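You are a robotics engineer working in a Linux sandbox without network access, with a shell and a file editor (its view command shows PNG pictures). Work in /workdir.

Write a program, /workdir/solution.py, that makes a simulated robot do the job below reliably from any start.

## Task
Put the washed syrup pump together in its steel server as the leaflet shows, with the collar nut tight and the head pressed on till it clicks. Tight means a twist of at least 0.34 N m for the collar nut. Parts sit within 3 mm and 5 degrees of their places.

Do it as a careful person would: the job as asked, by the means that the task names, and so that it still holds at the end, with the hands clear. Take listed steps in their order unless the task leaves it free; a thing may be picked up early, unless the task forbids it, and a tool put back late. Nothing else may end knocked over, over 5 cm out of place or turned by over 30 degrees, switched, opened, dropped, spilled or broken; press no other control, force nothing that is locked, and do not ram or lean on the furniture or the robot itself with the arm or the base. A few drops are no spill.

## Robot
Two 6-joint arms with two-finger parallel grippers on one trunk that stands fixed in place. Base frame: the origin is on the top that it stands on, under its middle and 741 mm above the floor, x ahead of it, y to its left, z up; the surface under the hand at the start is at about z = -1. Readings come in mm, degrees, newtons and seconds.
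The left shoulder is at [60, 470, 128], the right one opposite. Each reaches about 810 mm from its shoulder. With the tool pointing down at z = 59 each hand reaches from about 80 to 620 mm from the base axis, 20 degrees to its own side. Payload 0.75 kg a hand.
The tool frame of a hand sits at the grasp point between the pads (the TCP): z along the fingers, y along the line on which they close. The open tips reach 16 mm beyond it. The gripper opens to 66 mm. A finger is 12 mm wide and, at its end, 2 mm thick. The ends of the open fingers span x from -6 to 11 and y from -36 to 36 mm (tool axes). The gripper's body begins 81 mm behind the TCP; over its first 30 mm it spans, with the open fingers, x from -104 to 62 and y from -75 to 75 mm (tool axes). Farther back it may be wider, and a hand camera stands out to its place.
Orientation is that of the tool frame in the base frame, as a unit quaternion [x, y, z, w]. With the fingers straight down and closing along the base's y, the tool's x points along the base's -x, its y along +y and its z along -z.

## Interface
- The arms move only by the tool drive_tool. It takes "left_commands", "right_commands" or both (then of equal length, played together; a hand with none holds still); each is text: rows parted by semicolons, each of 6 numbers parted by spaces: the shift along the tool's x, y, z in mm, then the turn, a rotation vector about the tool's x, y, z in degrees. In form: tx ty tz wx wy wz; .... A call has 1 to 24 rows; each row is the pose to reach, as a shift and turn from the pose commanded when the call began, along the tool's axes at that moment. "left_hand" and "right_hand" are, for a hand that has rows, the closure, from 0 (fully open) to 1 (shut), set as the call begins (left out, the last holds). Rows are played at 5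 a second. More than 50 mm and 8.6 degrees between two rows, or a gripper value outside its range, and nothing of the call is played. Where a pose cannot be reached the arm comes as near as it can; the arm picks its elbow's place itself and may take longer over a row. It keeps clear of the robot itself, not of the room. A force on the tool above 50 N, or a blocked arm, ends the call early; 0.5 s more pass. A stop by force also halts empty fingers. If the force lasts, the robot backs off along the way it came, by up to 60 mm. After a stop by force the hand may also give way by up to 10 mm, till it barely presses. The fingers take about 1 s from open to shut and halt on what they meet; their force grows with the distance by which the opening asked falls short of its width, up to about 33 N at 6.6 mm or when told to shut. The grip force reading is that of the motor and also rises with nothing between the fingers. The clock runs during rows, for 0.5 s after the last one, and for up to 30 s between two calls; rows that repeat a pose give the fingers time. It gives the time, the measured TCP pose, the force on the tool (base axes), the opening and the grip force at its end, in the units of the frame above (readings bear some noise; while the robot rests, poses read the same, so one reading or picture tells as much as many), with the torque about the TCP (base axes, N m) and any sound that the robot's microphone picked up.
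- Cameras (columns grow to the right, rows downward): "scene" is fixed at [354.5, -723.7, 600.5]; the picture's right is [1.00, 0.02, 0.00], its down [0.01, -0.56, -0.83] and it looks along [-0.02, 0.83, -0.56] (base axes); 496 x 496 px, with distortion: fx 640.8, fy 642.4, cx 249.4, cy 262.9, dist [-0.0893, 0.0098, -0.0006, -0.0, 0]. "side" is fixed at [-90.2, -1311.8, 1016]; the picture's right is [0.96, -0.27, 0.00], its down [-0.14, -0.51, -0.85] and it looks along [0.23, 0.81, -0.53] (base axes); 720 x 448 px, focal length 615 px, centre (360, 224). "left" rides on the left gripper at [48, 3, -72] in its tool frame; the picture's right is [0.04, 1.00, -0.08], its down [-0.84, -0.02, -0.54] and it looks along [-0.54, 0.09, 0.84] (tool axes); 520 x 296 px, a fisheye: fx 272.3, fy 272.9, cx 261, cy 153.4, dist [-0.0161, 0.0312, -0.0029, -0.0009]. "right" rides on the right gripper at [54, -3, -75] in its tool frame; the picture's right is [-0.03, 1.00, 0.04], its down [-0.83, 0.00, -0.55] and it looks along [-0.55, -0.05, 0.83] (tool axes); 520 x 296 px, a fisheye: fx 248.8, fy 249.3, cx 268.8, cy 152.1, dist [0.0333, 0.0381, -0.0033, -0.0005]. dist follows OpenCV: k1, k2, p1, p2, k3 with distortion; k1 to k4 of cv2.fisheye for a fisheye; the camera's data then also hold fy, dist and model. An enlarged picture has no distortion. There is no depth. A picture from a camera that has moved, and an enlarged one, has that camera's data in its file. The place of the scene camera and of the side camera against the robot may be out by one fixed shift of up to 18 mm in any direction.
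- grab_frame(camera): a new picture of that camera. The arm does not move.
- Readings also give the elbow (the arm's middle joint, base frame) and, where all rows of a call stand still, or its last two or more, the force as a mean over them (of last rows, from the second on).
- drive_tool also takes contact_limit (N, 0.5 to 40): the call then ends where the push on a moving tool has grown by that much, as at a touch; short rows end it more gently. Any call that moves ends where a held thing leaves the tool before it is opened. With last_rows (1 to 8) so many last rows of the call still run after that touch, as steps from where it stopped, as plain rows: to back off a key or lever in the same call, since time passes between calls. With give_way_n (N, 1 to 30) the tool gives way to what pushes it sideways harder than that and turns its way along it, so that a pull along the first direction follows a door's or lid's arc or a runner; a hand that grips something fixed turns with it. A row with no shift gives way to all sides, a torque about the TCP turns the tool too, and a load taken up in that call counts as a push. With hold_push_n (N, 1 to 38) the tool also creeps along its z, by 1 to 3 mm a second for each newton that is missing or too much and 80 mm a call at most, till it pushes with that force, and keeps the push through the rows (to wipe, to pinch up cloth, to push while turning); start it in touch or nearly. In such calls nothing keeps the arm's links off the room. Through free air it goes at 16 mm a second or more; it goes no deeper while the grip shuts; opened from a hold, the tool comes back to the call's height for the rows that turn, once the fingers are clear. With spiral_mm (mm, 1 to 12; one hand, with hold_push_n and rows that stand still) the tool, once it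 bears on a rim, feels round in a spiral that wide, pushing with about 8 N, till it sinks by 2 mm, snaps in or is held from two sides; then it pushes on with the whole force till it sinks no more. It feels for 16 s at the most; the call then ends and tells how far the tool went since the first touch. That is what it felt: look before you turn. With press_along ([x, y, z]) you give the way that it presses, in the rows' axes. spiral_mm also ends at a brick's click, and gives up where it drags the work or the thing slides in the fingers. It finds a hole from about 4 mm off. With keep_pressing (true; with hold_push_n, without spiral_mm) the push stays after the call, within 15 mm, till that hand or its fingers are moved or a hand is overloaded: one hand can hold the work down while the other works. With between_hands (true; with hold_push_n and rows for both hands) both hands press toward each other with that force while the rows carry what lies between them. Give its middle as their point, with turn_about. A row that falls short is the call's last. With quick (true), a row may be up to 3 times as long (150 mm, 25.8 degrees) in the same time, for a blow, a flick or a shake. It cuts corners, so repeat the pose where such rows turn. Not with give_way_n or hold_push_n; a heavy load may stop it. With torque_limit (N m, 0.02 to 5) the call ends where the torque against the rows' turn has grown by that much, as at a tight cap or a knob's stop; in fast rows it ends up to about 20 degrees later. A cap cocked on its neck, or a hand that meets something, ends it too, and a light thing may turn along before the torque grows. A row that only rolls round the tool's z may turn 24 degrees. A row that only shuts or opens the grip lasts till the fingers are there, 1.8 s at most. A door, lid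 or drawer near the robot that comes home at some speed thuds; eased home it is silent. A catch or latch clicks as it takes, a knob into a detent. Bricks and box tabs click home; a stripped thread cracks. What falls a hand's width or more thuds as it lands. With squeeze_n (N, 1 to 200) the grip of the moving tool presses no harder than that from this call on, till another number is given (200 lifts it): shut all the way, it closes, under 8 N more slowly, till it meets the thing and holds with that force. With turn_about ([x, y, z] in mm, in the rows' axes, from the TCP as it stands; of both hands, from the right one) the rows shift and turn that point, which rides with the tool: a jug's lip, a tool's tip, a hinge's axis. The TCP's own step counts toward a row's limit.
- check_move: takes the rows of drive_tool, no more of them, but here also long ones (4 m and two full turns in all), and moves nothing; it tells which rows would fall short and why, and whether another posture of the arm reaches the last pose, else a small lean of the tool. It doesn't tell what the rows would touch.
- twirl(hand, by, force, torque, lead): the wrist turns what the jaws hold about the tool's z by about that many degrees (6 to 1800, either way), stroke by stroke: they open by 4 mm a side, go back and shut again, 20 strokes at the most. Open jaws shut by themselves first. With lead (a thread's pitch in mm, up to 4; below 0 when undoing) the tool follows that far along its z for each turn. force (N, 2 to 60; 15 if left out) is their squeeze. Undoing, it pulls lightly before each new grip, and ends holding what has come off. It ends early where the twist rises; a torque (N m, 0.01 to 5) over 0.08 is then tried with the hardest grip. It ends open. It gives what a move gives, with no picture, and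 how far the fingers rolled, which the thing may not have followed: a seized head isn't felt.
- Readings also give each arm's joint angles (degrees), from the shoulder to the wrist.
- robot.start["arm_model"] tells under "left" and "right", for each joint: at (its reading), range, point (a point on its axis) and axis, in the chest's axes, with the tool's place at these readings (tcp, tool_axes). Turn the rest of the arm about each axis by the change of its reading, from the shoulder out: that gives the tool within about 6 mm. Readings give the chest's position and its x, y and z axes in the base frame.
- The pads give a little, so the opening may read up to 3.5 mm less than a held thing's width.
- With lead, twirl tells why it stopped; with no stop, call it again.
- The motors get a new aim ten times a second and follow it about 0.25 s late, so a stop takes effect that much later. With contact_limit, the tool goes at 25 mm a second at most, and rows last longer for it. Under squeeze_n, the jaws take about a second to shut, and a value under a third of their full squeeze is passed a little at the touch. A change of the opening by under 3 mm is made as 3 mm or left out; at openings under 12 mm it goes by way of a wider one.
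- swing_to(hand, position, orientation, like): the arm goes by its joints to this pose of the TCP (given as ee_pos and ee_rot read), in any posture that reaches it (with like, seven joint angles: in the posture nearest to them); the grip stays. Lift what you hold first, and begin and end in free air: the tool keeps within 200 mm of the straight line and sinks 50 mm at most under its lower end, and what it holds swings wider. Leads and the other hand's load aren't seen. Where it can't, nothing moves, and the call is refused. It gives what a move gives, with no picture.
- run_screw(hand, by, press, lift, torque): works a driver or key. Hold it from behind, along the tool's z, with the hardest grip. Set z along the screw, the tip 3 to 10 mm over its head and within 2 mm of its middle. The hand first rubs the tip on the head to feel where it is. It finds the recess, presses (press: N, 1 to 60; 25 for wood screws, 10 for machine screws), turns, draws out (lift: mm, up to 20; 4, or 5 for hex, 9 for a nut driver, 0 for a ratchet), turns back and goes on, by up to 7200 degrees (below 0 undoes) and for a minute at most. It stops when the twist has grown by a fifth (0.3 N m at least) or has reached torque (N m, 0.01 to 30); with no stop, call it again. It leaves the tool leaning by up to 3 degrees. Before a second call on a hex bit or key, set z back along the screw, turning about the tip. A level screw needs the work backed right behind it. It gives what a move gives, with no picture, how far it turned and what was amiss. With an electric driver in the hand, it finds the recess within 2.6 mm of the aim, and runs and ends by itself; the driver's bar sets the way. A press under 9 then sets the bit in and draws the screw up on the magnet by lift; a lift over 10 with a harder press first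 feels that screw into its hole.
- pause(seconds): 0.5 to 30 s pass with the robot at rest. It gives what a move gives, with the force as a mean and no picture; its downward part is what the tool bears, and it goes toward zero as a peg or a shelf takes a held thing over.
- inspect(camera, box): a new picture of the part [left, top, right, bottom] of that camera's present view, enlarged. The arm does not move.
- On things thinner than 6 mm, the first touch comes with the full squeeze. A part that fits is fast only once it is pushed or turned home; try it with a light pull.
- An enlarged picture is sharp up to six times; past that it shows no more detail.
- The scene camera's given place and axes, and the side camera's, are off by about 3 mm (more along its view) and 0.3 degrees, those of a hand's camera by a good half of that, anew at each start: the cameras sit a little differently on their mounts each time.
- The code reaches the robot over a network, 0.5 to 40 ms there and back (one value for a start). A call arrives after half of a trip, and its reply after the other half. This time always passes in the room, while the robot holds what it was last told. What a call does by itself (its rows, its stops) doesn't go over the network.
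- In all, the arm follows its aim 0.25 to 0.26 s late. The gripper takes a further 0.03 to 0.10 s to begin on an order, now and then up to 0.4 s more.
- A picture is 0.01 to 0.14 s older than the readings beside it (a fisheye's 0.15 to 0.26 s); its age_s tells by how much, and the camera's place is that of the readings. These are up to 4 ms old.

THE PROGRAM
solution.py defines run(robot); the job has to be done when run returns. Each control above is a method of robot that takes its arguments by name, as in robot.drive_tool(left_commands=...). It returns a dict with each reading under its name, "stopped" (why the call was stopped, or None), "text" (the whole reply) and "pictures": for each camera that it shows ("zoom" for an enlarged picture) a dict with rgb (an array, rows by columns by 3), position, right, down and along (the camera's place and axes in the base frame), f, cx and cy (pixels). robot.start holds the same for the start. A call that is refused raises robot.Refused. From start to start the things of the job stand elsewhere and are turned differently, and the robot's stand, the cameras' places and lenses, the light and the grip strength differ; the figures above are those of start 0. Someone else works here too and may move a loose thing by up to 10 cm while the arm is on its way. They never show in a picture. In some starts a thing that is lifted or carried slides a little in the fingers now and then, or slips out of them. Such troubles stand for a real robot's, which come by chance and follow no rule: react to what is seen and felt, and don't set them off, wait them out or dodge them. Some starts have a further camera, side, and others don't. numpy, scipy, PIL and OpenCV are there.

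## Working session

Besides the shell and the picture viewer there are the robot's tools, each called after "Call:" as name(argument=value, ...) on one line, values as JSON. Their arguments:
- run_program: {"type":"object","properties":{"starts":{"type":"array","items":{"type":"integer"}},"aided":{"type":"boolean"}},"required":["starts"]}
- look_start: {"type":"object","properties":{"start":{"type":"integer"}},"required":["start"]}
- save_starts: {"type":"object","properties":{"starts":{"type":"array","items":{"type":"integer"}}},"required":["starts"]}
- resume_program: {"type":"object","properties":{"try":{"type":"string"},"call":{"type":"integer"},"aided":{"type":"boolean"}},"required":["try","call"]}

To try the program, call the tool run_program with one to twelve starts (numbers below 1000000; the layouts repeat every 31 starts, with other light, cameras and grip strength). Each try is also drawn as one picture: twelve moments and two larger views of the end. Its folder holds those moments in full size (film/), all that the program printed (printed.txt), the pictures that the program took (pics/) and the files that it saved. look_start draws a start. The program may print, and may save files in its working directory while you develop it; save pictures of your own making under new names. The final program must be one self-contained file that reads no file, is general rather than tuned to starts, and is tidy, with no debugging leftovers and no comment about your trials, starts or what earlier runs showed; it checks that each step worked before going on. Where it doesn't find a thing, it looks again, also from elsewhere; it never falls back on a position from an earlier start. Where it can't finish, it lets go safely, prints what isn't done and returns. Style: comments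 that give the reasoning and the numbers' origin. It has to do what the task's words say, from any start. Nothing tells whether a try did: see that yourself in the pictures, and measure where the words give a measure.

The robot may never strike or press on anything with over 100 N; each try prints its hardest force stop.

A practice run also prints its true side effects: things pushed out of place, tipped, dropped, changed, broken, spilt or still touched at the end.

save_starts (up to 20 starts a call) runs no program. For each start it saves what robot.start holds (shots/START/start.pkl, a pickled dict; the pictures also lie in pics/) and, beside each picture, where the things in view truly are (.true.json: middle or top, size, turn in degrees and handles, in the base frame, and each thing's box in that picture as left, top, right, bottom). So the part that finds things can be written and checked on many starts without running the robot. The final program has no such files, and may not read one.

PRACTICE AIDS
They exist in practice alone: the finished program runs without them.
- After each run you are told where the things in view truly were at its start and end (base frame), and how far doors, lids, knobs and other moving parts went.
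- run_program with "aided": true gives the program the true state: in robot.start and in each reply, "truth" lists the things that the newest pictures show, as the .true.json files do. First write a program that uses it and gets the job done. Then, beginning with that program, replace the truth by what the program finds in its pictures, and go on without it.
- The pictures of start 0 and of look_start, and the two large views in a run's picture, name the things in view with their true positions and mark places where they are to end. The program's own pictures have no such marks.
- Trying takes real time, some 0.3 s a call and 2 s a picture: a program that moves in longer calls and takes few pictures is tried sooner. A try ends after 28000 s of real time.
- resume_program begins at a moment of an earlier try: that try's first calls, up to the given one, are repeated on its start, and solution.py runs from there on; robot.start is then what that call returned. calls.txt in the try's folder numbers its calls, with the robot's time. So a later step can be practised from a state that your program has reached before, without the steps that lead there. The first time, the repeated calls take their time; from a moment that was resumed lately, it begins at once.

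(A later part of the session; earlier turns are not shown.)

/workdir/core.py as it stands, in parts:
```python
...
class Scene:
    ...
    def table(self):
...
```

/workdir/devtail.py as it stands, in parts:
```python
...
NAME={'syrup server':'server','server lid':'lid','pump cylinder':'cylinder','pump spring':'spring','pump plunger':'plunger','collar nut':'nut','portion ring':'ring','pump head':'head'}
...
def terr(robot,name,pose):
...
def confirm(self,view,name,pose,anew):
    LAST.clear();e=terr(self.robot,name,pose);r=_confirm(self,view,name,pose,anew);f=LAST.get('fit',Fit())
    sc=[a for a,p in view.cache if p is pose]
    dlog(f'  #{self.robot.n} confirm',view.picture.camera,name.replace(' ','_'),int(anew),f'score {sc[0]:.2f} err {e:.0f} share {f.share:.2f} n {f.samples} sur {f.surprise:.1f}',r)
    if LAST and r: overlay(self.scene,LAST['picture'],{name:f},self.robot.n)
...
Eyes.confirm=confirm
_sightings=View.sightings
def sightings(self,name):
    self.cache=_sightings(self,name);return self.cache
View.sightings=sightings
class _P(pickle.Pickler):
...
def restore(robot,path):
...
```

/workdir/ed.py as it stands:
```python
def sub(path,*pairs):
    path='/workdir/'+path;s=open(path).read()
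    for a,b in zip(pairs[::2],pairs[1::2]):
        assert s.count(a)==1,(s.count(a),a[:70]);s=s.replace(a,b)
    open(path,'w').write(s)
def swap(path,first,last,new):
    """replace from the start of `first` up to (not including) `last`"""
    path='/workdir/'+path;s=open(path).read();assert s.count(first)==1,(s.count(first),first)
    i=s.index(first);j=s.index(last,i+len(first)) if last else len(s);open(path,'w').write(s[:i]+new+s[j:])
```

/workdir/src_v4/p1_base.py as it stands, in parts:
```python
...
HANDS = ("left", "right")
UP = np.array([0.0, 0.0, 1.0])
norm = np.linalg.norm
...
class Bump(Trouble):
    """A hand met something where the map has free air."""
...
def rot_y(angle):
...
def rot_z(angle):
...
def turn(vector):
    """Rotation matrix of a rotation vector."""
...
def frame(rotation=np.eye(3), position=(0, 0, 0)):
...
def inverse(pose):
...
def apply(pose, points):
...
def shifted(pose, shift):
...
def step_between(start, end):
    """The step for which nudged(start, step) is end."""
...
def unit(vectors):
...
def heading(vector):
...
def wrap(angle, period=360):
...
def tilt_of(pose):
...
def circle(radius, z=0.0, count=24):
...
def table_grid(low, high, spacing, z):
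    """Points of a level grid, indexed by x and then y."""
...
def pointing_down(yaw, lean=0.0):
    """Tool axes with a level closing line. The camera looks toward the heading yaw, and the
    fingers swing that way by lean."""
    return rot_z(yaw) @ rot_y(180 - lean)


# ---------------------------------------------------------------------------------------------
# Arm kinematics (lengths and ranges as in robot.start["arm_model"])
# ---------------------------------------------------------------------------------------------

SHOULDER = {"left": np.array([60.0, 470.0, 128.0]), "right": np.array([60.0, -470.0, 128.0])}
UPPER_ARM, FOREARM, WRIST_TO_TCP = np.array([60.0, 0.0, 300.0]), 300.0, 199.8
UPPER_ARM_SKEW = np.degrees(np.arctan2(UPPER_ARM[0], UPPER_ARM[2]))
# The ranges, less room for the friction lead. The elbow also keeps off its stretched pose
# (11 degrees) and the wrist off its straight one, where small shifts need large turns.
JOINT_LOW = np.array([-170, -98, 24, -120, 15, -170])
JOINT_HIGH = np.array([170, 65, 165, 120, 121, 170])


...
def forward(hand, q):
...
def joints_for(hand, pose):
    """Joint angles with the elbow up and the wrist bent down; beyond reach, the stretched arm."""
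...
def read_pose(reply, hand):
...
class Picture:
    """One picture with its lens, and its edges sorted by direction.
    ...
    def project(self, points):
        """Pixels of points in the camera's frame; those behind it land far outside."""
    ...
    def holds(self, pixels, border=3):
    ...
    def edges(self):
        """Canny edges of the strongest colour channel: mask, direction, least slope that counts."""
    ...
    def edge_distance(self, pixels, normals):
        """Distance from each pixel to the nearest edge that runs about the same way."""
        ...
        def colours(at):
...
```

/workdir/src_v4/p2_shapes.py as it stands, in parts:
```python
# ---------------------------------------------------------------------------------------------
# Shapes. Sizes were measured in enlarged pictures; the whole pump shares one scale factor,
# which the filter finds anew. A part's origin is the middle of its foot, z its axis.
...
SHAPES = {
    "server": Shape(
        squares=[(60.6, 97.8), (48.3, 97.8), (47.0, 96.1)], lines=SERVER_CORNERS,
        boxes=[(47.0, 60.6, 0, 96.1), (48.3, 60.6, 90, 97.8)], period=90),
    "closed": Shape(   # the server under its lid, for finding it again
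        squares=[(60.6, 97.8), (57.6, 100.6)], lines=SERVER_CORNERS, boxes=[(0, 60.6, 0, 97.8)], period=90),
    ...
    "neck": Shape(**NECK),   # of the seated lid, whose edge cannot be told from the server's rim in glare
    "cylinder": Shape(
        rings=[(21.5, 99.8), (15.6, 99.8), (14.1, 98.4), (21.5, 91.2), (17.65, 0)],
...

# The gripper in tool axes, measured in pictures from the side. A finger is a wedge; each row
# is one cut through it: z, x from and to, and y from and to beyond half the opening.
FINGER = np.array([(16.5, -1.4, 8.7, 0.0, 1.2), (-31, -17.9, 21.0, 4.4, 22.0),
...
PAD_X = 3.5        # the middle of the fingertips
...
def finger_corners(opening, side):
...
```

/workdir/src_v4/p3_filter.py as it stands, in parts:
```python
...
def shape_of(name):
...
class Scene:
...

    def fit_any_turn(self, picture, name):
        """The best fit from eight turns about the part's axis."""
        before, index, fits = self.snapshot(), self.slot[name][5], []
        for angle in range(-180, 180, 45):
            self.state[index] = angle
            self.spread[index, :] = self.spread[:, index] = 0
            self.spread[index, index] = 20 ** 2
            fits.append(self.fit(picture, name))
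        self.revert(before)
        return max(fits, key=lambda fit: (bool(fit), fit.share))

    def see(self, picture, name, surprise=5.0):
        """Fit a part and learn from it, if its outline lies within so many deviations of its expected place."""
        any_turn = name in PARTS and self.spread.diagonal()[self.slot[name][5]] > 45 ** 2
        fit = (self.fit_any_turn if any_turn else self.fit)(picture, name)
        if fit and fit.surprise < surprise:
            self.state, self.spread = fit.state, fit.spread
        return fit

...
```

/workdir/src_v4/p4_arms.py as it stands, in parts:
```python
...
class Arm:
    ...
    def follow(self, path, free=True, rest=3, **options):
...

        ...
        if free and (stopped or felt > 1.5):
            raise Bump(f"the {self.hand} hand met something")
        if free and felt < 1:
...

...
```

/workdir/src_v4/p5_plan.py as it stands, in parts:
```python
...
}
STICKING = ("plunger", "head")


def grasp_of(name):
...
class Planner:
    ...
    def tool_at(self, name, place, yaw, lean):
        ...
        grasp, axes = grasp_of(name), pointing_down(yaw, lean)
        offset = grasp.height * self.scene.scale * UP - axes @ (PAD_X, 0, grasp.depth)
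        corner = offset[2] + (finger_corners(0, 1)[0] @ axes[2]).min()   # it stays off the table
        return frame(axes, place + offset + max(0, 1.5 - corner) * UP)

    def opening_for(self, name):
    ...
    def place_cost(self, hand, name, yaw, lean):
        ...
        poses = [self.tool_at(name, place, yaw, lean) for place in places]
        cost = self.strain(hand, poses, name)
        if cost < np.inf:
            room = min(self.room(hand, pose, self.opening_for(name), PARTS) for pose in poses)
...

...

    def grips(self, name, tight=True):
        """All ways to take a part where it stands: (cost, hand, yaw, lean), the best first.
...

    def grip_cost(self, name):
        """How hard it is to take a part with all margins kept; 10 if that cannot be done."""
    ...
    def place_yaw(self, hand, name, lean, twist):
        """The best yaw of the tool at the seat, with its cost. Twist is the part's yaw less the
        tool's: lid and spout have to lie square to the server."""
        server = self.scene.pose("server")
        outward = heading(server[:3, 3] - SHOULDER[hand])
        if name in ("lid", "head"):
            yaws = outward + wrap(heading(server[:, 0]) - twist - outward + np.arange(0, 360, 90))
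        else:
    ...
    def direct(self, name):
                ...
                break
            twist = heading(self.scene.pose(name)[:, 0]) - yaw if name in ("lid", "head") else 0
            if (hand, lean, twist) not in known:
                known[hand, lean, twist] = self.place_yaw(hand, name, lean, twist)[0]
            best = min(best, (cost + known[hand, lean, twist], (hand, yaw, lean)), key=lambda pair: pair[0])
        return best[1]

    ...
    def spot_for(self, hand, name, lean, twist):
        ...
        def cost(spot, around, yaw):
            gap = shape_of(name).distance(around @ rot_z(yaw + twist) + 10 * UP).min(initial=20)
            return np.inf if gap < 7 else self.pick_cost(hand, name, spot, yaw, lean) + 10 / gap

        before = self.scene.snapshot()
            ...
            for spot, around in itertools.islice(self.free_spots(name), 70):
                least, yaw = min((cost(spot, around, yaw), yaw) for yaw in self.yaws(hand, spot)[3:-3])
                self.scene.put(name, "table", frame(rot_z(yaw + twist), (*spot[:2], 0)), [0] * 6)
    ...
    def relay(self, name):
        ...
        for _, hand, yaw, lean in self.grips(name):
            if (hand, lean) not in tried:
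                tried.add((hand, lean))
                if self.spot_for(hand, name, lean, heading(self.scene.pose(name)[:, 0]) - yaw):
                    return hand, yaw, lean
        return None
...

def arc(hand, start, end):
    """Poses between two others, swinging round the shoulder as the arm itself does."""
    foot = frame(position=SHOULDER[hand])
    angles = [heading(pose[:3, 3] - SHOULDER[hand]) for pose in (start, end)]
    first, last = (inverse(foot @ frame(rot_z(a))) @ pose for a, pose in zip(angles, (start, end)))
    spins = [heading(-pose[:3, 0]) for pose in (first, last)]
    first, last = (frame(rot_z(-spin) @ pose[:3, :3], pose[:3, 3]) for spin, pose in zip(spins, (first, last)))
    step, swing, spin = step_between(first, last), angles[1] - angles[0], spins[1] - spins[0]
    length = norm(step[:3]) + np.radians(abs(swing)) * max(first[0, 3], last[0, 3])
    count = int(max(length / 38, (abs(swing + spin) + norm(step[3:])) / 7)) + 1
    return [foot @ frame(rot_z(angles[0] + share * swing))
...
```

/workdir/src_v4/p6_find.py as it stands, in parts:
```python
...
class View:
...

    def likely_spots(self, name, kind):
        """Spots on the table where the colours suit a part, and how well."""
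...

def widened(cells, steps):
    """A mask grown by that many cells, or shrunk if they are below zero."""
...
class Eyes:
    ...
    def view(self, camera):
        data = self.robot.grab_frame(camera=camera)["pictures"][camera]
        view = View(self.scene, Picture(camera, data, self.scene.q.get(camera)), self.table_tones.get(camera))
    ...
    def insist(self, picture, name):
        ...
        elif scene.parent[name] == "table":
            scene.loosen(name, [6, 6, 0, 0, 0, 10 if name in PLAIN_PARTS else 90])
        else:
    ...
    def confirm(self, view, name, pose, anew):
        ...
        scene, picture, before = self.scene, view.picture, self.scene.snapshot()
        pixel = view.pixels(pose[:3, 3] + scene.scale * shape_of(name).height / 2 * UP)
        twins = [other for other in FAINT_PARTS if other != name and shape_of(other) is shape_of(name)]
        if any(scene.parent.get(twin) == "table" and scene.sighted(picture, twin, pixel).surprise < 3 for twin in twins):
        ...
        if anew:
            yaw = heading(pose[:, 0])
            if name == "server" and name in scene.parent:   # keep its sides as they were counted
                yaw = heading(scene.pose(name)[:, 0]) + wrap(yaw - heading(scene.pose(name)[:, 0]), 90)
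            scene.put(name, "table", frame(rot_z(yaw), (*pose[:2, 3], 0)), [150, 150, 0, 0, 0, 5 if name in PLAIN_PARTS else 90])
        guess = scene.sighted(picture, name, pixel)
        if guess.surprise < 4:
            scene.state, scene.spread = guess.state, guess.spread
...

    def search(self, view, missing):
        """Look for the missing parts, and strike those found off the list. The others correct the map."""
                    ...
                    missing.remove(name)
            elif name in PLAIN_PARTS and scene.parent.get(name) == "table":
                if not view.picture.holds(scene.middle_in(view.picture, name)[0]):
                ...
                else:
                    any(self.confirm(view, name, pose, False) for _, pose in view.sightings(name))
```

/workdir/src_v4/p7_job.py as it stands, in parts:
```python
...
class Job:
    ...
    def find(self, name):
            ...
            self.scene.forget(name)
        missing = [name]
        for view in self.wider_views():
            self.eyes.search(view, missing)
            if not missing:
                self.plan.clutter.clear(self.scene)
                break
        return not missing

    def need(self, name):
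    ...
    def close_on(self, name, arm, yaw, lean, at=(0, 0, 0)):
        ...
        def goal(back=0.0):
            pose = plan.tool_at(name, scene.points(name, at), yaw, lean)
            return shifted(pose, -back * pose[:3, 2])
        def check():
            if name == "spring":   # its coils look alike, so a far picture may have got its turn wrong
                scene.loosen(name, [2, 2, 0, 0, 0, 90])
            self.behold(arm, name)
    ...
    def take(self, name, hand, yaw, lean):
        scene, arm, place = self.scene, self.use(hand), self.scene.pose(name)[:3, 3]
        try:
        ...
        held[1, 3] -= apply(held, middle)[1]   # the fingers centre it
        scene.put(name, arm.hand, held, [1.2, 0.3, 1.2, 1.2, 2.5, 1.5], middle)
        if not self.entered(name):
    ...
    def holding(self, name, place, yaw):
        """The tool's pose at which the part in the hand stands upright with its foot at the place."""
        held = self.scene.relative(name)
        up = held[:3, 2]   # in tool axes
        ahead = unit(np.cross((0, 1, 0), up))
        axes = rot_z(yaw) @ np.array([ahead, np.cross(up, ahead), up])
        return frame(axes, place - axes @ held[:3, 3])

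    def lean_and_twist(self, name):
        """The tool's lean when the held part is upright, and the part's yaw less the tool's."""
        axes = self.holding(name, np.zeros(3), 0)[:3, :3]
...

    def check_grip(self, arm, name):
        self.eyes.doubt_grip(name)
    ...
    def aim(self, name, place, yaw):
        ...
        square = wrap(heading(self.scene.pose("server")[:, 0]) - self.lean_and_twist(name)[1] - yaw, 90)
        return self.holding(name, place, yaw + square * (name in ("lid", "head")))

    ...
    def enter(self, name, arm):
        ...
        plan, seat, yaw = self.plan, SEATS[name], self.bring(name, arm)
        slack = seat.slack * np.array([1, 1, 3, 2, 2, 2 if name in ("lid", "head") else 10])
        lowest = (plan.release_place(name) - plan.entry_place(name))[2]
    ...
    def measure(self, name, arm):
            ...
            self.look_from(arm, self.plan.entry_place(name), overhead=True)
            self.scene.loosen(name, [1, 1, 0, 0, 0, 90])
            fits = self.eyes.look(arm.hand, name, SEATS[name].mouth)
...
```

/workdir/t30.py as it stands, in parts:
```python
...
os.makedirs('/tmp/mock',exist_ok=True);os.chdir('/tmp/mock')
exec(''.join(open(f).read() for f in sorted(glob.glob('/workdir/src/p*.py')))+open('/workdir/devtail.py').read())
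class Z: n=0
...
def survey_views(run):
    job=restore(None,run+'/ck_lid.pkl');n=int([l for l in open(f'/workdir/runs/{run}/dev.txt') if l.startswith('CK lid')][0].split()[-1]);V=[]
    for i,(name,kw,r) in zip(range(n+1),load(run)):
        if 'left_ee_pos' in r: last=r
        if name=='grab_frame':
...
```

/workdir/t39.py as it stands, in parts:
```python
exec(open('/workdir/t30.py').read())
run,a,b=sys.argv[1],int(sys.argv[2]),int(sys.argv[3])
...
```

View /workdir/m.png

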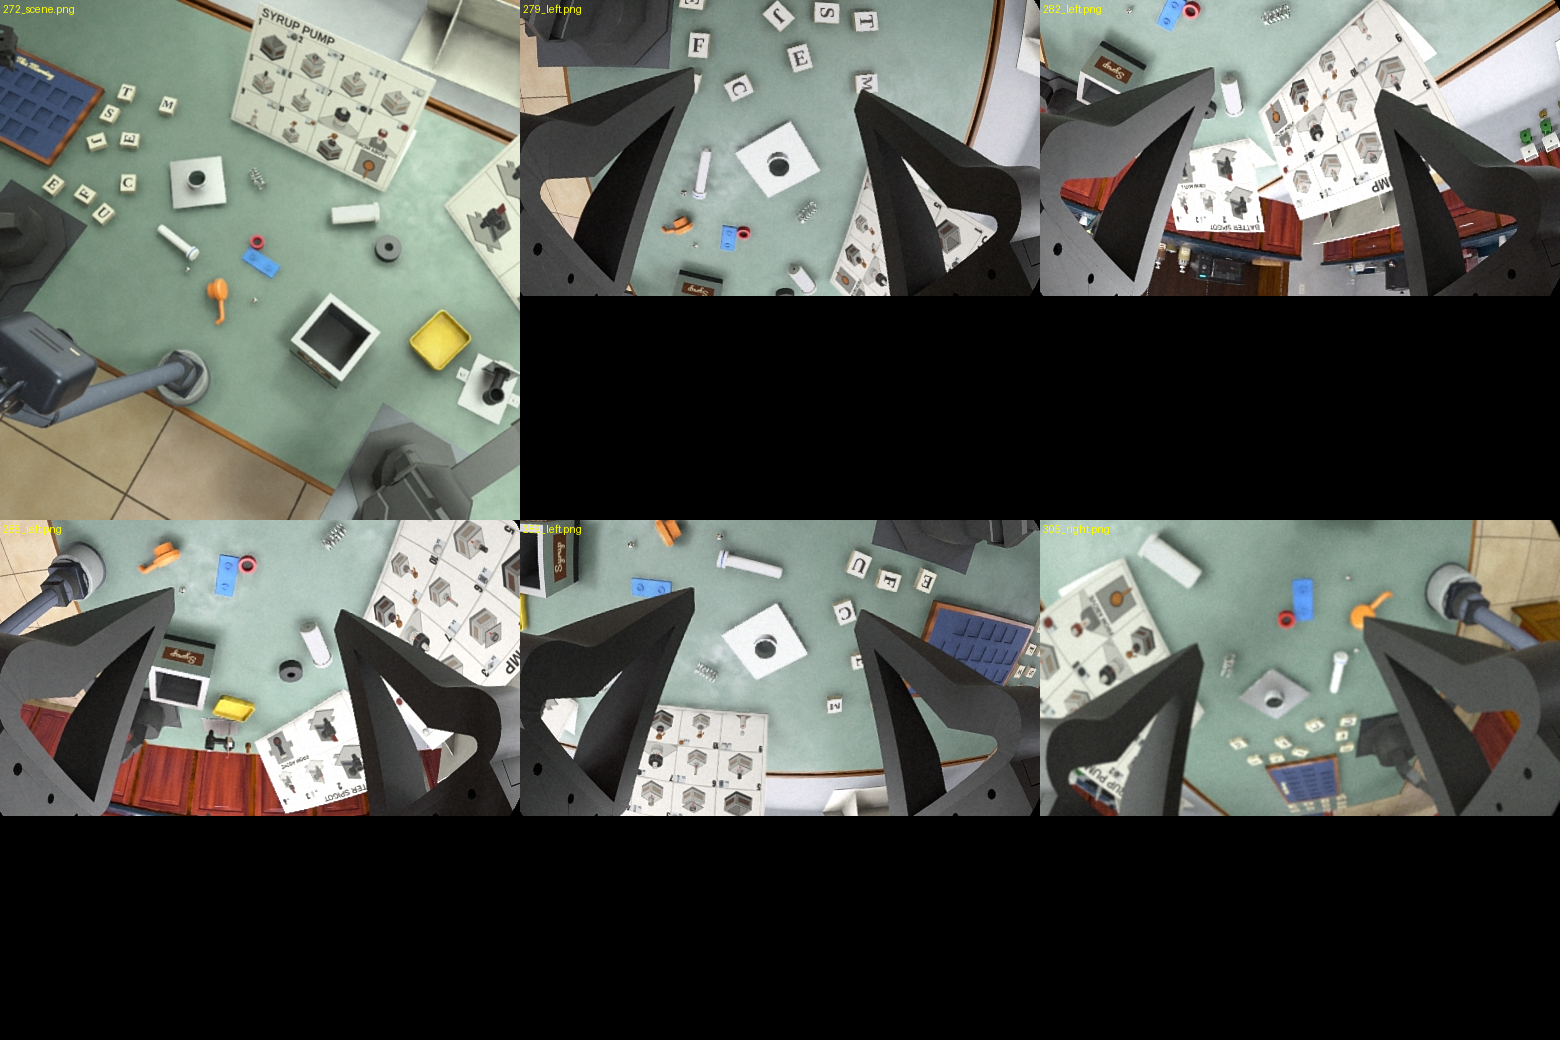

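```bash
cd /workdir && diff -rq src src_v4; python3 - <<'E'
from ed import *
# shapes
sub('src/p2_shapes.py','''
# The gripper in tool axes, measured''','''# The tall parts topple when they fall. From their sizes: the axis's tilt then, and the middle's height.
TOPPLED = {"cylinder": (87.6, 19.75), "spring": (90.0, 12.2), "plunger": (93.2, 11.65)}

# The gripper in tool axes, measured''')
sub('src/p1_base.py','''    return rot_z(yaw) @ rot_y(180 - lean)
''','''    return rot_z(yaw) @ rot_y(180 - lean)


def righted(held):
    """The tool's axes at yaw 0 that bring a part upright which lies so in the tool's frame."""
    up = held[:3, 2]
    ahead = unit(np.cross((0, 1, 0), up))
    return np.array([ahead, np.cross(up, ahead), up])


def lean_and_twist(held):
    """The tool's lean when that part is upright, and the part's yaw less the tool's."""
    axes = righted(held)
    return heading((-axes[2, 2], axes[0, 2])), heading(axes @ held[:3, 0])
''')
# filter
swap('src/p3_filter.py','    def fit_any_turn','        if fit and fit.surprise < surprise','''    def fit_any_turn(self, picture, name):
        """The best fit from eight turns about the part's axis. The part is left at that turn."""
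        spin, fits = np.zeros(len(self.state)), []
        spin[self.slot[name][3:]] = self.relative(name)[:3, 2]
        others = np.eye(len(spin)) - np.outer(spin, spin)
        self.spread = others @ self.spread @ others + 20 ** 2 * np.outer(spin, spin)
        for _ in range(8):
            self.nominal[name] = self.nominal[name] @ frame(rot_z(45))
            fits.append((self.fit(picture, name), self.nominal[name]))
        best, self.nominal[name] = max(fits, key=lambda pair: (bool(pair[0]), pair[0].share))
        return best

    def see(self, picture, name, surprise=5.0):
        """Fit a part and learn from it, if it lies within so many deviations of its expected place."""
        # The spring's coils look alike, so the last picture may have got its turn wrong.
        any_turn = name == "spring" and self.parent[name] not in HANDS
        fit = (self.fit_any_turn if any_turn else self.fit)(picture, name)
''')
# finding
swap('src/p6_find.py','    def likely_spots','def widened','''    def likely_spots(self, name, colour, body, radius):
        """Spots on the table where a part's body would show its colour, and how well they suit."""
        scene, shape, mask = self.scene, shape_of(name), self.colours[colour]
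        spots = table_grid((50, -640), (700, 640), np.clip(shape.radius / 8, 1.5, 4), scene.table).reshape(-1, 3)
        spots = spots[self.shows(mask, spots + body[0]) | self.shows(mask, spots + body[len(body) // 2])]
        inside = self.shows(mask, spots[:, None] + body).mean(axis=1)
        # A real part has table round its foot; one printed on a leaflet has not.
        around = self.shows(self.table, spots[:, None] + circle(radius + 8, 0, 16)).mean(axis=1)
        keep = (inside > 0.6) & (around > 0.15)
        keep[keep] = ~scene.hidden(self.picture, spots[keep] + body.mean(axis=0), scene.stack(name))
        for other, parent in scene.parent.items():
            if parent == "table" and other != name:
                keep &= norm(spots - scene.pose(other)[:3, 3], axis=1) > 0.9 * (shape.girth + shape_of(other).girth)
        return spots[keep], (inside + around)[keep] / 2

    def outline_scores(self, shape, spots, pose):
        """For a part in this pose at each of some nearby spots, how much of its outline lies on edges."""
        scale, eye, middle = self.scene.scale, self.scene.eye(self.picture), spots.mean(axis=0)
        points, tangents, _ = shape.edges(apply(inverse(pose), eye[:3, 3] - middle) / scale)
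        every = slice(None, None, len(points) // 60 + 1)
        points, tangents = apply(pose, scale * points[every]), tangents[every] @ pose[:3, :3].T
        normals = self.picture.normals(apply(inverse(eye), middle + points), tangents @ eye[:3, :3])
        pixels = self.picture.project(apply(inverse(eye), spots[:, None] + points))
        return (self.picture.holds(pixels)
                * np.exp(-0.5 * (self.picture.edge_distance(pixels, normals) / 1.5) ** 2)).mean(axis=1)

    def sightings(self, name, toppled=False):
        """Where a part seems to stand, or to lie: (score, pose), the likeliest first."""
        kind = "closed" if len(self.scene.stack(name)) > 1 else name.split()[-1]
        scale, shape, (colour, body) = self.scene.scale, SHAPES[kind], LOOKS[kind]
        rest, radius = frame(), shape.girth
        yaws = range(0, shape.period, 5) if shape.period and name in PLAIN_PARTS else [0]
        if toppled:
            (tilt, height), radius, yaws = TOPPLED[name], shape.height / 2, range(0, 360, 6)
            rest = frame(rot_y(tilt), scale * (height * UP - radius * rot_y(tilt)[:, 2]))
            body = circle(shape.girth / 2, height, 8)
        (spots, merit), found = self.likely_spots(name, colour, scale * body, radius), []
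        tiles = np.floor(spots[:, :2] / 60) @ (1, 100)   # within a tile the same edges show
        for tile, yaw in itertools.product(np.unique(tiles), yaws):
            near, pose = spots[tiles == tile], frame(rot_z(yaw)) @ rest
            scores = 0.4 * merit[tiles == tile] + 0.6 * self.outline_scores(shape, near, pose)
            found += [(scores[k], shifted(pose, near[k])) for k in np.argsort(-scores)[:40] if scores[k] > 0.55]
        best = []
        for score, pose in sorted(found, key=lambda pair: -pair[0]):
            if len(best) < 4 and all(norm((pose - other)[:3, 3]) > 2 * shape.girth for _, other in best):
                best.append((score, pose))
        return best


''')
sub('src/p6_find.py','''            scene.loosen(name, [6, 6, 0, 0, 0, 10 if name in PLAIN_PARTS else 90])''','''            scene.loosen(name, [6, 6, 0, 0, 0, 10])''',
'''        pixel = view.pixels(pose[:3, 3] + scene.scale * shape_of(name).height / 2 * UP)
''','''        middle = scene.scale * shape_of(name).height / 2 * UP
        pixel = view.pixels(apply(pose, middle))
''')
swap('src/p6_find.py','''            yaw = heading(pose[:, 0])
            if name == "server"''','        guess = scene.sighted','''            if name == "server" and name in scene.parent:   # keep its sides as they were counted
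                turned = heading(scene.pose(name)[:, 0]) - heading(pose[:, 0])
                pose = pose @ frame(rot_z(turned - wrap(turned, 90)))
            scene.put(name, "table", shifted(pose, -scene.table * UP), [150, 150, 0, 0, 0, 5], middle)
''')
swap('src/p6_find.py','    def search(self','            elif name in PLAIN_PARTS and scene.parent','''    def spot(self, view, name, toppled=False):
        """Look for a part anywhere in a view, and put it on the map. Tells whether it was found."""
        return any(self.confirm(view, name, pose, True) for _, pose in view.sightings(name, toppled))

    def search(self, view, missing):
        """Look for the missing parts, and strike those found off the list. The others correct the map."""
        scene = self.scene
        for name in (*PLAIN_PARTS, *FAINT_PARTS):
            if name in missing:
                if self.spot(view, name):
                    missing.remove(name)
''')
# planner
swap('src/p5_plan.py','''

def arc(hand''',None,'''

def arc(hand, start, end):
    """Poses between two others as the joints turn evenly, at most about 38 mm and 7 degrees apart."""
    def poses(count):
        return [forward(hand, q) for q in np.linspace(joints_for(hand, start), joints_for(hand, end), count + 1)]

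    steps = np.array([step_between(*pair) for pair in itertools.pairwise(poses(6))])
    return poses(int(6 * max(norm(steps[:, :3], axis=1).max() / 38, norm(steps[:, 3:], axis=1).max() / 7)) + 1)[1:]
''')
sub('src/p5_plan.py','''        offset = grasp.height * self.scene.scale * UP - axes @ (PAD_X, 0, grasp.depth)
        corner = offset[2] + (finger_corners(0, 1)[0] @ axes[2]).min()   # it stays off the table
        return frame(axes, place + offset + max(0, 1.5 - corner) * UP)
''','''        pose = frame(axes, place + grasp.height * self.scene.scale * UP - axes @ (PAD_X, 0, grasp.depth))
        corner = apply(pose, finger_corners(0, 1)[0])[:, 2].min() - self.scene.table   # it stays off the table
        return shifted(pose, max(0, 1.5 - corner) * UP)

    def foot_of(self, name, at=(0, 0, 0)):
        """Where this point of a part's foot would be if it hung upright from where it is to be held."""
        up = grasp_of(name).height * UP
        return self.scene.points(name, at + up) - self.scene.scale * up

    def hold_on(self, name, yaw, lean):
        """The lean and twist that a part is held with after it was taken at this yaw and lean."""
        return lean_and_twist(pointing_down(yaw, lean).T @ self.scene.pose(name)[:3, :3])
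''')
swap('src/p5_plan.py','    def grips(self','    def grip_cost','''    def approaches(self, hand, name, step, leans):
        """The yaws and leans that suit a part's shape, each with a cost for leaning otherwise than is best."""
        pose = self.scene.pose(name)
        if tilt_of(pose) > 60:   # toppled: the more the tool leans now, the less it has to when standing it up
            for flip, lean in itertools.product((0, 180), range(-10, 41, 5)):
                yield heading(pose[:, 2]) + flip, lean if flip else -lean, ((90 - lean) / 50) ** 2
            return
        for yaw, lean in itertools.product(self.yaws(hand, pose[:3, 3], step), leans):
            if name != "head" or abs(wrap(heading(pose[:, 0]) - yaw, 180)) < 32:   # the spout between the fingers
                yield yaw, lean, ((lean - grasp_of(name).lean) / 22) ** 2

    def grips(self, name, tight=True):
        """All ways to take a part where it is: (cost, hand, yaw, lean), the best first.

        In a tight corner the search gets finer and gives up the gripper's safety margin.
        """
        foot, ways = self.foot_of(name), []
        failed = [way for place, *way in self.failed if norm(place - foot) < 12]
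        for step, leans, doubt in ((15, self.LEANS, 6), (4, range(-10, 45, 2), -2)):
            for hand in HANDS:
                for yaw, lean, cost in self.approaches(hand, name, step, leans):
                    cost += (self.pick_cost(hand, name, foot, yaw, lean, doubt)
                             + (wrap(yaw - heading(foot - SHOULDER[hand])) / 150) ** 2
                             + sum(2 for who, was in failed if who == hand and abs(yaw - was) < 20))
                    if cost < np.inf:
                        ways.append((cost, hand, yaw, lean))
            if ways or not tight:
                break
        return sorted(ways)

''')
sub('src/p5_plan.py','''        cost = self.strain(hand, poses, name)
        if cost < np.inf:''','''        cost = self.strain(hand, poses, name) if -15 < lean < 46 else np.inf   # or a push would tip it in the grip
        if cost < np.inf:''',
'''            twist = heading(self.scene.pose(name)[:, 0]) - yaw if name in ("lid", "head") else 0
            if (hand, lean, twist) not in known:
                known[hand, lean, twist] = self.place_yaw(hand, name, lean, twist)[0]
            best = min(best, (cost + known[hand, lean, twist], (hand, yaw, lean)), key=lambda pair: pair[0])
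''','''            hold = tuple(np.rint(self.hold_on(name, yaw, lean)) * (1, name in SQUARED))
            if (hand, hold) not in known:
                known[hand, hold] = self.place_yaw(hand, name, *hold)[0]
            best = min(best, (cost + known[hand, hold], (hand, yaw, lean)), key=lambda pair: pair[0])
''','''        if name in ("lid", "head"):
            yaws = outward''','''        if name in SQUARED:
            yaws = outward''','''STICKING = ("plunger", "head")
''','''STICKING = ("plunger", "head")
SQUARED = ("lid", "head")   # these have to lie square to the server
''','''        """The best yaw of the tool at the seat, with its cost. Twist is the part's yaw less the
        tool's: lid and spout have to lie square to the server."""''','''        """The best yaw of the tool at the seat, with its cost. Twist is the part's yaw less the tool's."""''',
'''            return np.inf if gap < 7 else self.pick_cost(hand, name, spot, yaw, lean) + 10 / gap
''','''            if gap < 7:
                return np.inf
            askew = yaw - heading(spot - SHOULDER[hand])
            return self.pick_cost(hand, name, spot, yaw, lean) + 10 / gap + (askew / 150) ** 2
''','for yaw in self.yaws(hand, spot)[3:-3])','for yaw in self.yaws(hand, spot))',
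'''            if (hand, lean) not in tried:
                tried.add((hand, lean))
                if self.spot_for(hand, name, lean, heading(self.scene.pose(name)[:, 0]) - yaw):
''','''            hold = self.hold_on(name, yaw, lean)
            if (hand, round(hold[0])) not in tried:
                tried.add((hand, round(hold[0])))
                if self.spot_for(hand, name, *hold):
''')
# job
swap('src/p7_job.py','''        held = self.scene.relative(name)
        up = held''','    def check_grip','''        held = self.scene.relative(name)
        axes = rot_z(yaw) @ righted(held)
        return frame(axes, place - axes @ held[:3, 3])

    def lean_and_twist(self, name):
        return lean_and_twist(self.scene.relative(name))

''')
sub('src/p7_job.py','pose = plan.tool_at(name, scene.points(name, at), yaw, lean)','pose = plan.tool_at(name, plan.foot_of(name, at), yaw, lean)',
'''            if name == "spring":   # its coils look alike, so a far picture may have got its turn wrong
                scene.loosen(name, [2, 2, 0, 0, 0, 90])''','''            if name == "spring":   # a far picture may have mixed up its coils
                scene.loosen(name, [2, 2, 0, 0, 0, 2])''',
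'scene, arm, place = self.scene, self.use(hand), self.scene.pose(name)[:3, 3]','scene, arm, place = self.scene, self.use(hand), self.plan.foot_of(name)',
'''        scene.put(name, arm.hand, held, [1.2, 0.3, 1.2, 1.2, 2.5, 1.5], middle)''','''        droop = tilt_of(scene.pose(name)) / 10   # a part that lay may swing down between the pads
        scene.put(name, arm.hand, held, [1.2, 0.3, 1.2, 1.2, 2.5 + droop, 1.5], middle)''',
'self.scene.loosen(name, [1, 1, 0, 0, 0, 90])','self.scene.loosen(name, [1, 1, 0, 0, 0, 0])',
'square * (name in ("lid", "head"))','square * (name in SQUARED)','2 if name in ("lid", "head") else 10','2 if name in SQUARED else 10',
'''        missing = [name]
        for view in self.wider_views():
            self.eyes.search(view, missing)
            if not missing:
                self.plan.clutter.clear(self.scene)
                break
        return not missing
''','''        missing = [name]
        for view in self.wider_views():
            self.eyes.search(view, missing)
            if not missing or name in TOPPLED and self.eyes.spot(view, name, toppled=True):
                self.plan.clutter.clear(self.scene)
                return True
        return False
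''')
sub('src/p4_arms.py','raise Bump(f"the {self.hand} hand met something")','raise Bump(stopped or f"the {self.hand} hand met something")')
sub('devtail.py','''def sightings(self,name):
    self.cache=_sightings(self,name);return self.cache''','''def sightings(self,name,*a):
    self.cache=_sightings(self,name,*a);return self.cache''',
"e=terr(self.robot,name,pose);","e=terr(self.robot,name,pose@frame(position=shape_of(name).height/2*UP));",
"int(anew),f'score","int(anew),'lying'*int(tilt_of(pose)>45),f'score")
E
cat > t40.py <<'E'
exec(open('/workdir/t30.py').read())
for run in sys.argv[1:]:
    job=restore(None,run+'/ck_dropped.pkl');sc=job.scene
    n=int([l for l in open(f'/workdir/runs/{run}/dev.txt') if l.startswith('CK dropped')][0].split()[-1]);T={};V=[]
    for i,(name,kw,r) in enumerate(load(run)):
        if 'left_ee_pos' in r: last=r
        if i>n:
            for t in r.get('truth',[]): T[NAME.get(t['name'])]=t
            if name=='grab_frame':
                c=kw['camera'];V.append(View(sc,Picture(c,dec(r['pictures'][c]),joints_for(c,read_pose(last,c)) if c in HANDS else None),job.eyes.table_tones[c]))
    for name in TOPPLED:
        out=[];t0=time.time();best=(0,None)
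        for v in V:
            S=v.sightings(name,True)
            E=[norm((apply(p,shape_of(name).height/2*UP)-T[name]['centre'])[:2]) for s,p in S]
            out.append(','.join(f"{s*100:.0f}"+(f"@{heading(p[:,2]):.0f}" if e<9 else '') for (s,p),e in list(zip(S,E))[:2]) or '-')
            for (s,p),e in zip(S,E):
                if e<9 and s>best[0]: best=(s,p)
        print(run[-2:],name[:3],' '.join(out),f't{(time.time()-t0)/len(V):.1f}')
        if best[1] is not None: sc.put(name,'table',shifted(best[1],-sc.table*UP),[1,1,0,0,0,1]);T[name]=sc.nominal[name];sc.forget(name)
        else: T[name]=None
    for name in ('lid','cylinder','spring','plunger'):
        if name in TOPPLED and T[name] is not None:
            sc.put(name,'table',T[name],[0]*6);t0=time.time()
            w=job.plan.direct(name) or job.plan.relay(name)
            print('   ',name,T[name][:2,3].round(),'cost',round(job.plan.grip_cost(name),1),w and (w[0],round(w[1]),w[2],round(job.plan.hold_on(name,*w[1:])[0]),job.plan.spot_for(w[0],name,*job.plan.hold_on(name,*w[1:]))),f't{time.time()-t0:.0f}')
        sc.put(name,SEATS[name].parent,frame(position=SEATS[name].rest*UP),[0]*6)
E
python3 t40.py 039_start62 039_start66 039_start69 039_start72 039_start78
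```

```text
Still running in the background as job /tmp/bash_jobs.1000/525868d0488c (pid 7566).
```

```bash
cd /workdir && cat /tmp/bash_jobs.1000/525868d0488c/stdout /tmp/bash_jobs.1000/525868d0488c/stderr; pkill -INT -f t40.py; sleep 3; cat /tmp/bash_jobs.1000/525868d0488c/stdout; tail -30 /tmp/bash_jobs.1000/525868d0488c/stderr | grep File
```

```text
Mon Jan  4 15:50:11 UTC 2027
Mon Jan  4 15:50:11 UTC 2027
62 cyl 76@-54,73 66,64 79@-54,77@120 73@-54,71 80@-54,74@126 73,67 64,63 75@-54,66@132 73@-54,66@132 74@-54,73@132 69@-54,67 t5.5
62 spr 83@-174,80@-60 76,75 75@-24,74 76@60,72 80,75 77,75 66,65 60,59 74,71 76@-102,74@78 69,68 t6.1
62 plu 83@78,77@-96 77@84,68@-96 79@84,71 67,66 67,67 81@78,71@-96 81@78,71 68,64 81@84,70@-102 83@84,71@-96 81@78,68 t10.4
    cylinder [459. -86.] cost 4.4 ('right', -54, 0, 88, (array([200.  ,  24.  ,  -3.01]), np.float64(134.1772273030034))) t5
    spring [472. 103.] cost 1.9 ('left', 6, 40, -50, (array([200.  ,  40.  ,  -3.01]), np.float64(3.0342855671298565))) t4
    plunger [231. 121.] cost 2.4 ('left', 258, 30, -63, (array([200.  ,  40.  ,  -3.01]), np.float64(18.034285567129857))) t4
66 cyl 72@102,72@-78 68,65 72,62 67@-84,66 72@-78,68 66,63 65,64 79@-78,74@102 79@-78,71@102 77@-78,76 68,68 t5.3
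66 spr 81,78 81@-60,76 83@114,78@-66 71,70 70,70 71,69 72,71 65,64 67,66 77,77 76,75 t5.6
66 plu 75@48,73@-132 63,62 75,68 74@48,66@-126 75@42,68 63,63 63,61 75@48,69@-144 80@48,69@-138 80@48,71 66,66 t11.0
    cylinder [370.   4.] cost 2.1 ('right', 102, 35, -53, (array([200.  , -24.  ,  -4.65]), np.float64(-2.4271432534249016))) t4
    spring [406. 169.] cost 3.8 None t10
    plunger [265.  -6.] cost 2.8 ('left', 228, 40, -53, (array([200.  , -24.  ,  -4.65]), np.float64(15.822772696996608))) t5
69 cyl 76@-156,74@24 70@-156,65@30 61,61 71@-156,60 76@-156,65 63,63 74@-156,73@18 71@-156,69@12 70,66 80@-156,74 68,64 t5.6
69 spr 79@-42,79@150 81@66,74 77@-90,76@54 64,64 68,67 80@-120,77@30 73,70 61,61 71,70 81,76@36 68,68 t6.1
69 plu 75@-96,70 64,63 61,60 68,66 74@-102,67@72 62,61 73@-96,66@78 74@-102,61@78 69,66 73,73 63,63 t9.4
    cylinder [187. -12.] cost 4.9 ('left', -156, 10, 98, (array([200.  ,  40.  ,  -9.06]), np.float64(-146.96571443287013))) t6
    spring [401. 219.] cost 2.9 ('left', 66, -25, 65, (array([200.  ,  24.  ,  -9.06]), np.float64(-162.5728567465751))) t6
    plunger [ 407. -363.] cost 10 None t0
72 cyl 67,67 63,60 59,59 76@-66,65@114 67,66 67,65 63,61 65,60 63,62 65,63 65,62 t5.0
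72 spr 77,75 70,70 77,73 86@60,78 80@60,72@-126 77,74 61,60 67,63 74,73@-120 77,76 72,71 t5.3
72 plu 86@156,72@-24 61,61 64,61 76@156,70@-36 68,64 64,62 79@156,68@-18 62,61 68,65 68,66 64,63 t9.2
    cylinder [460. -57.] cost 10 None t0
    spring [503. 122.] cost 10 None t5
    plunger [ 183. -160.] cost 3.2 None t10
78 cyl 79@-24,75@162 74@-18,69 76@-18,69@156 71,69 68,68 76@-18,72@162 68,63 64,64 77@-24,69@174 73,72@-24 74@-18,65 t5.6
78 spr 79,78 78,74 83,78@24 71,69 69,67 82@-150,75@108 73@-114,71 71,64 69,68 75,74 75@72,75 t5.9
  File "/workdir/t40.py", line 14, in <module>
  File "<string>", line 2484, in sightings
  File "<string>", line 1575, in sightings
  File "<string>", line 1556, in outline_scores
  File "<string>", line 260, in normals
  File "<string>", line 248, in project
```

```bash
cd /workdir && python3 - <<'E'
from ed import *
swap('src/p6_find.py','    def likely_spots','    def outline_scores','''    def colour_shares(self, colour, spots, body, around):
        """For a part at each spot, how much of its body shows its colour, and how much round it table."""
        return (self.shows(self.colours[colour], spots[:, None] + body).mean(axis=1),
                self.shows(self.table, spots[:, None] + around).mean(axis=1))

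    def likely_spots(self, name, colour, body, radius):
        """Spots on the table where the colours suit a part."""
        scene, shape, mask = self.scene, shape_of(name), self.colours[colour]
        spots = table_grid((50, -640), (700, 640), np.clip(shape.radius / 8, 1.5, 4), scene.table).reshape(-1, 3)
        spots = spots[self.shows(mask, spots + body[0]) | self.shows(mask, spots + body[len(body) // 2])]
        inside, around = self.colour_shares(colour, spots, body, circle(radius + 8, 0, 16))
        keep = (inside > 0.6) & (around > 0.15)   # a part printed on a leaflet has no table round its foot
        keep[keep] = ~scene.hidden(self.picture, spots[keep] + body.mean(axis=0), scene.stack(name))
        for other, parent in scene.parent.items():
            if parent == "table" and other != name:
                keep &= norm(spots - scene.pose(other)[:3, 3], axis=1) > 0.9 * (shape.girth + shape_of(other).girth)
        return spots[keep]

''')
swap('src/p6_find.py','    def sightings','def widened','''    def best_poses(self, kind, spots, poses, around):
        """The four likeliest places for a shape, from each of the poses at each of the spots."""
        shape, (colour, body), found, best = SHAPES[kind], LOOKS[kind], [], []
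        tiles = np.floor(spots[:, :2] / 60) @ (1, 100)   # within a tile the same edges show
        for tile, pose in itertools.product(np.unique(tiles), poses):
            near = spots[tiles == tile]
            shares = self.colour_shares(colour, near, apply(pose, self.scene.scale * body), apply(pose, around))
            scores = 0.2 * sum(shares) + 0.6 * self.outline_scores(shape, near, pose)
            found += [(scores[k], shifted(pose, near[k])) for k in np.argsort(-scores)[:40] if scores[k] > 0.55]
        for score, pose in sorted(found, key=lambda pair: -pair[0]):
            if len(best) < 4 and all(norm((pose - other)[:3, 3]) > 2 * shape.girth for _, other in best):
                best.append((score, pose))
        return best

    def standing(self, name):
        """Where a part seems to stand: (score, pose), the likeliest first."""
        kind = "closed" if len(self.scene.stack(name)) > 1 else name.split()[-1]
        shape, (colour, body) = SHAPES[kind], LOOKS[kind]
        yaws = range(0, shape.period, 5) if shape.period and name in PLAIN_PARTS else [0]
        spots = self.likely_spots(name, colour, self.scene.scale * body, shape.girth)
        return self.best_poses(kind, spots, [frame(rot_z(yaw)) for yaw in yaws], circle(shape.girth + 8, 0, 16))

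    def lying(self, name, clutter):
        """Where a part seems to lie on its side, clear of the other things on the table."""
        shape, (tilt, height) = SHAPES[name], TOPPLED[name]
        rest = frame(rot_y(tilt), self.scene.scale * (height * UP - shape.height / 2 * rot_y(tilt)[:, 2]))
        spots = self.likely_spots(name, LOOKS[name][0], circle(shape.girth / 2, height, 8), shape.height / 2)
        beside = [(0, side * (shape.girth + 6), z) for side in (1, -1) for z in np.linspace(0, shape.height, 8)]
        return self.best_poses(name, spots[clutter.distance(spots) > 0],
                               [frame(rot_z(yaw)) @ rest for yaw in range(0, 360, 6)], beside)


''')
swap('src/p6_find.py','    def spot(self','    def search','')
sub('src/p6_find.py','if self.spot(view, name):','if any(self.confirm(view, name, pose, True) for _, pose in view.standing(name)):','False) for _, pose in view.sightings(name))','False) for _, pose in view.standing(name))',
'[150, 150, 0, 0, 0, 5], middle)','[150, 150, 0, 0, 0, 5 if name in PLAIN_PARTS else 12], middle)')
sub('src/p7_job.py','''            if not missing or name in TOPPLED and self.eyes.spot(view, name, toppled=True):
''','''            lying = view.lying(name, self.plan.clutter) if missing and name in TOPPLED else []
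            if not missing or any(self.eyes.confirm(view, name, pose, True) for _, pose in lying):
''')
sub('devtail.py','''_sightings=View.sightings''','_sightings=View.best_poses','View.sightings=sightings','View.best_poses=sightings')
sub('t40.py','v.sightings(name,True)','v.lying(name,job.plan.clutter)',"    for name in ('lid','cyl","    for name in () if os.environ.get('Q') else ('lid','cyl")
E
(Q=1 timeout 500 python3 -u t40.py 039_start62 039_start66 039_start69 > /tmp/a.txt 2>&1 &  Q=1 timeout 500 python3 -u t40.py 039_start72 039_start78 > /tmp/b.txt 2>&1; wait); cat /tmp/a.txt /tmp/b.txt
```

```text
62 cyl 75@-54,75 69,68 74@-54,72@120 78@-54,71 87@-54,81@126 70,64 65,62 66,59@126 67@-54,61 73@126,69@-54 73,70 t5.5
62 spr 81@-114,74@66 69,61 72,72 79@60,74@-120 82,78 67@132,66 65,65 59,59 71,70@60 79@-114,75@72 69,67 t6.9
62 plu 74@78,69@-96 77@84,67@-90 81@84,73 67,63 65,65 76@78,66@-96 78@84,68@-96 59,58 80@84,70@-102 82@84,70@-96 79@84,65 t9.2
66 cyl 73@-78,71@102 59,58 65,59 71@-84,68@102 76@-78,69 57,56 - 83@-78,76@102 79@-78,71@102 77,74 64,62 t5.2
66 spr 73,73 80@-66,70@114 86@114,76@-78 68,64 69,66 67,66@-18 65,63 59,58 63,61 74,74@108 71,67 t5.8
66 plu 75@48,74@-132 62,60 75,67 72@48,66@-126 77@48,68@-132 61,61 59,58 75@48,66@-138 74@48,67 81@48,74@-138 63,61 t8.2
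69 cyl 70@-156,69@30 62@-156,61 62 75@-156,61@24 70@-156,59 63,61 67@-156,65 64,61@-156 71,66 75@-156,71 63,63 t4.6
72 cyl 69@-60,67 59,57 56 74@-66,61@114 66@-66,59 60,58 60,57 56 62,59 65,63 58,56 t4.9
72 spr 69@-108,69@66 65,65 76,73@-108 87@60,77@-108 80@60,73@-120 75,71 56 66,58 78,77 72@60,67@-120 62,62 t5.8
72 plu 80@156,67@-30 59,58 61,59 64@162,63 59,59 58,58 78@156,66@-24 60,59 65,63 64,63 59 t8.4
78 cyl 78@-24,71 72,70 70@-18,65 62,62 68,65 77@-18,72@162 63@-24,58 57,56 68@-24,65 70@-24,67 73@-18,61@168 t6.1
78 spr 76,72 78,76 75,74@30 69,68 67,66 85@-156,72@36 65,65 59,58 66,66 78,78 70,68 t6.1
78 plu 66,65 80,78 79,77 66,64 67,65 80,80 62,57 67,61 77,72 77,73 62,62 t9.6
```

```bash
cd /workdir && python3 - <<'E'
from ed import *
swap('src/p6_find.py','    def colour_shares','    def outline_scores','''    def likely_spots(self, name, mask, body):
        """Free spots on the table at which these points of a part's body would show in the mask."""
        scene, shape = self.scene, shape_of(name)
        spots = table_grid((50, -640), (700, 640), np.clip(shape.radius / 8, 1.5, 4), scene.table).reshape(-1, 3)
        spots = spots[self.shows(mask, spots + body[0]) | self.shows(mask, spots + body[len(body) // 2])]
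        spots = spots[self.shows(mask, spots[:, None] + body).mean(axis=1) > 0.6]
        for other, parent in scene.parent.items():
            if parent == "table" and other != name:
                spots = spots[norm(spots - scene.pose(other)[:3, 3], axis=1) > 0.9 * (shape.girth + shape_of(other).girth)]
        # A part printed on a leaflet has no table round it.
        spots = spots[self.shows(self.table, spots[:, None] + circle(shape.girth + 8, 0, 16)).mean(axis=1) > 0.15]
        return spots[~scene.hidden(self.picture, spots + body.mean(axis=0), scene.stack(name))]

''')
swap('src/p6_find.py','    def best_poses','def widened','''    def best_poses(self, shape, candidates):
        """The four likeliest (score, pose) from candidates: a pose, its spots and how well their colours suit."""
        found, best = [], []
        for pose, spots, merit in candidates:
            tiles = np.floor(spots[:, :2] / 60) @ (1, 100)   # within a tile the same edges show
            for tile in np.unique(tiles):
                near = spots[tiles == tile]
                scores = 0.4 * merit[tiles == tile] + 0.6 * self.outline_scores(shape, near, pose)
                found += [(scores[k], shifted(pose, near[k])) for k in np.argsort(-scores)[:40] if scores[k] > 0.55]
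        for score, pose in sorted(found, key=lambda pair: -pair[0]):
            if len(best) < 4 and all(norm((pose - other)[:3, 3]) > 2 * shape.girth for _, other in best):
                best.append((score, pose))
        return best

    def merit(self, mask, spots, body, around):
        """For a part at each spot, how much of its body shows in the mask, and how much round it is table."""
        return (self.shows(mask, spots[:, None] + body).mean(axis=1)
                + self.shows(self.table, spots[:, None] + around).mean(axis=1)) / 2

    def standing(self, name):
        """Where a part seems to stand."""
        kind = "closed" if len(self.scene.stack(name)) > 1 else name.split()[-1]
        shape, mask, body = SHAPES[kind], self.colours[LOOKS[kind][0]], self.scene.scale * LOOKS[kind][1]
        spots = self.likely_spots(name, mask, body)
        merit = self.merit(mask, spots, body, circle(shape.girth + 8, 0, 16))
        yaws = range(0, shape.period, 5) if shape.period and name in PLAIN_PARTS else [0]
        return self.best_poses(shape, [(frame(rot_z(yaw)), spots, merit) for yaw in yaws])

    def lying(self, name, clutter):
        """Where a part seems to lie on its side, clear of the other things on the table."""
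        shape, mask, (tilt, height) = SHAPES[name], self.colours[LOOKS[name][0]], TOPPLED[name]
        rest = frame(rot_y(tilt), self.scene.scale * (height * UP - shape.height / 2 * rot_y(tilt)[:, 2]))
        beside = [(0, side * (shape.girth + 6), z) for side in (1, -1) for z in np.linspace(0, shape.height, 6)]
        spots, candidates = self.likely_spots(name, mask, circle(shape.girth / 2, height, 8)), []
        spots = spots[clutter.distance(spots) > 0]
        for yaw in range(0, 360, 6):
            pose = frame(rot_z(yaw)) @ rest
            merit = self.merit(mask, spots, apply(pose, LOOKS[name][1]), apply(pose, beside))
            candidates.append((pose, spots[merit > 0.75], merit[merit > 0.75]))
        return self.best_poses(shape, candidates)


''')
E
(Q=1 timeout 500 python3 -u t40.py 039_start62 039_start66 039_start69 > /tmp/a.txt 2>&1 &  Q=1 timeout 500 python3 -u t40.py 039_start72 039_start78 > /tmp/b.txt 2>&1; wait); cat /tmp/a.txt /tmp/b.txt
```

```text
62 cyl 75,72 68,68 64,61 75@-54,71 86@-54,80@126 68,62 65,63 - 61,57 69,67 71,70 t1.0
62 spr 81@-114,75 69,62 73,72 79@60,73@-120 82,78 67@174,67 67,67 - 70@66,67 79@-114,75@72 68,67 t1.7
62 plu 76@78,69@-96 77@84,68 82@84,71 62,60 59,58 77@84,65@-96 79@84,69 - 79@84,69@-102 86@84,71@-96 76@84,66@-96 t1.7
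66 cyl 68,66 - 62,60 68@-84,66@102 74@-78,70 59 - 78@-78,76@102 77@-78,71@102 78,73 61,57 t0.8
66 spr 74,74 79@-60,69@114 86@114,78@-72 68,63 67,67 67@-78,65 64,63 59,57 58,56 76@108,74 70,68 t1.6
66 plu 75@-132,73@48 62,56 72,61 74@48,66 78@42,68@-132 - 55 70@48,66 63,61@42 81@48,73@-144 62,60 t1.4
69 cyl 70@-156,69@30 60,55 - - 62 62,58 63,60 64,57 71,67 77@-156,74 - t0.7
69 spr 73@150,73@-120 78@60,69@-120 78@54,75@-102 - 58,57 76@-120,71@78 62,58 59 66,62 69@66,68 62,60 t1.2
69 plu 61,60 58,55 - 57,57 61,58 59,56 59 74@-102,66 64 67,62 - t1.1
72 cyl 70@-60,67 - - 65,64@114 - 58,56 58 - 58 66,63 - t0.8
72 spr 71@72,71@-102 67,67 78,72 86@60,78@-108 81,73@-126 74,72 56,55 65,60 78,77@-120 61,61 62,62 t1.4
72 plu 80@156,67@-30 57,56 61,56 59,56 58,57 58,56 78@156,69@-18 - 65,64 62,55 - t1.3
78 cyl 79@-18,72@162 72,70 65,65 64,63 65,64 78@-18,71@162 - 58,57 63,57 66,66 57 t1.0
78 spr 76,73 76,76 76@30,74 69,69 66,63 85@-156,72@30 65,65 58,57 67,66 78,78 69,68 t1.6
78 plu 67,66 80,78 79,78 65,64 62,61 80,80 58,56 69,62 76,71 77,74 59,58 t1.7
```

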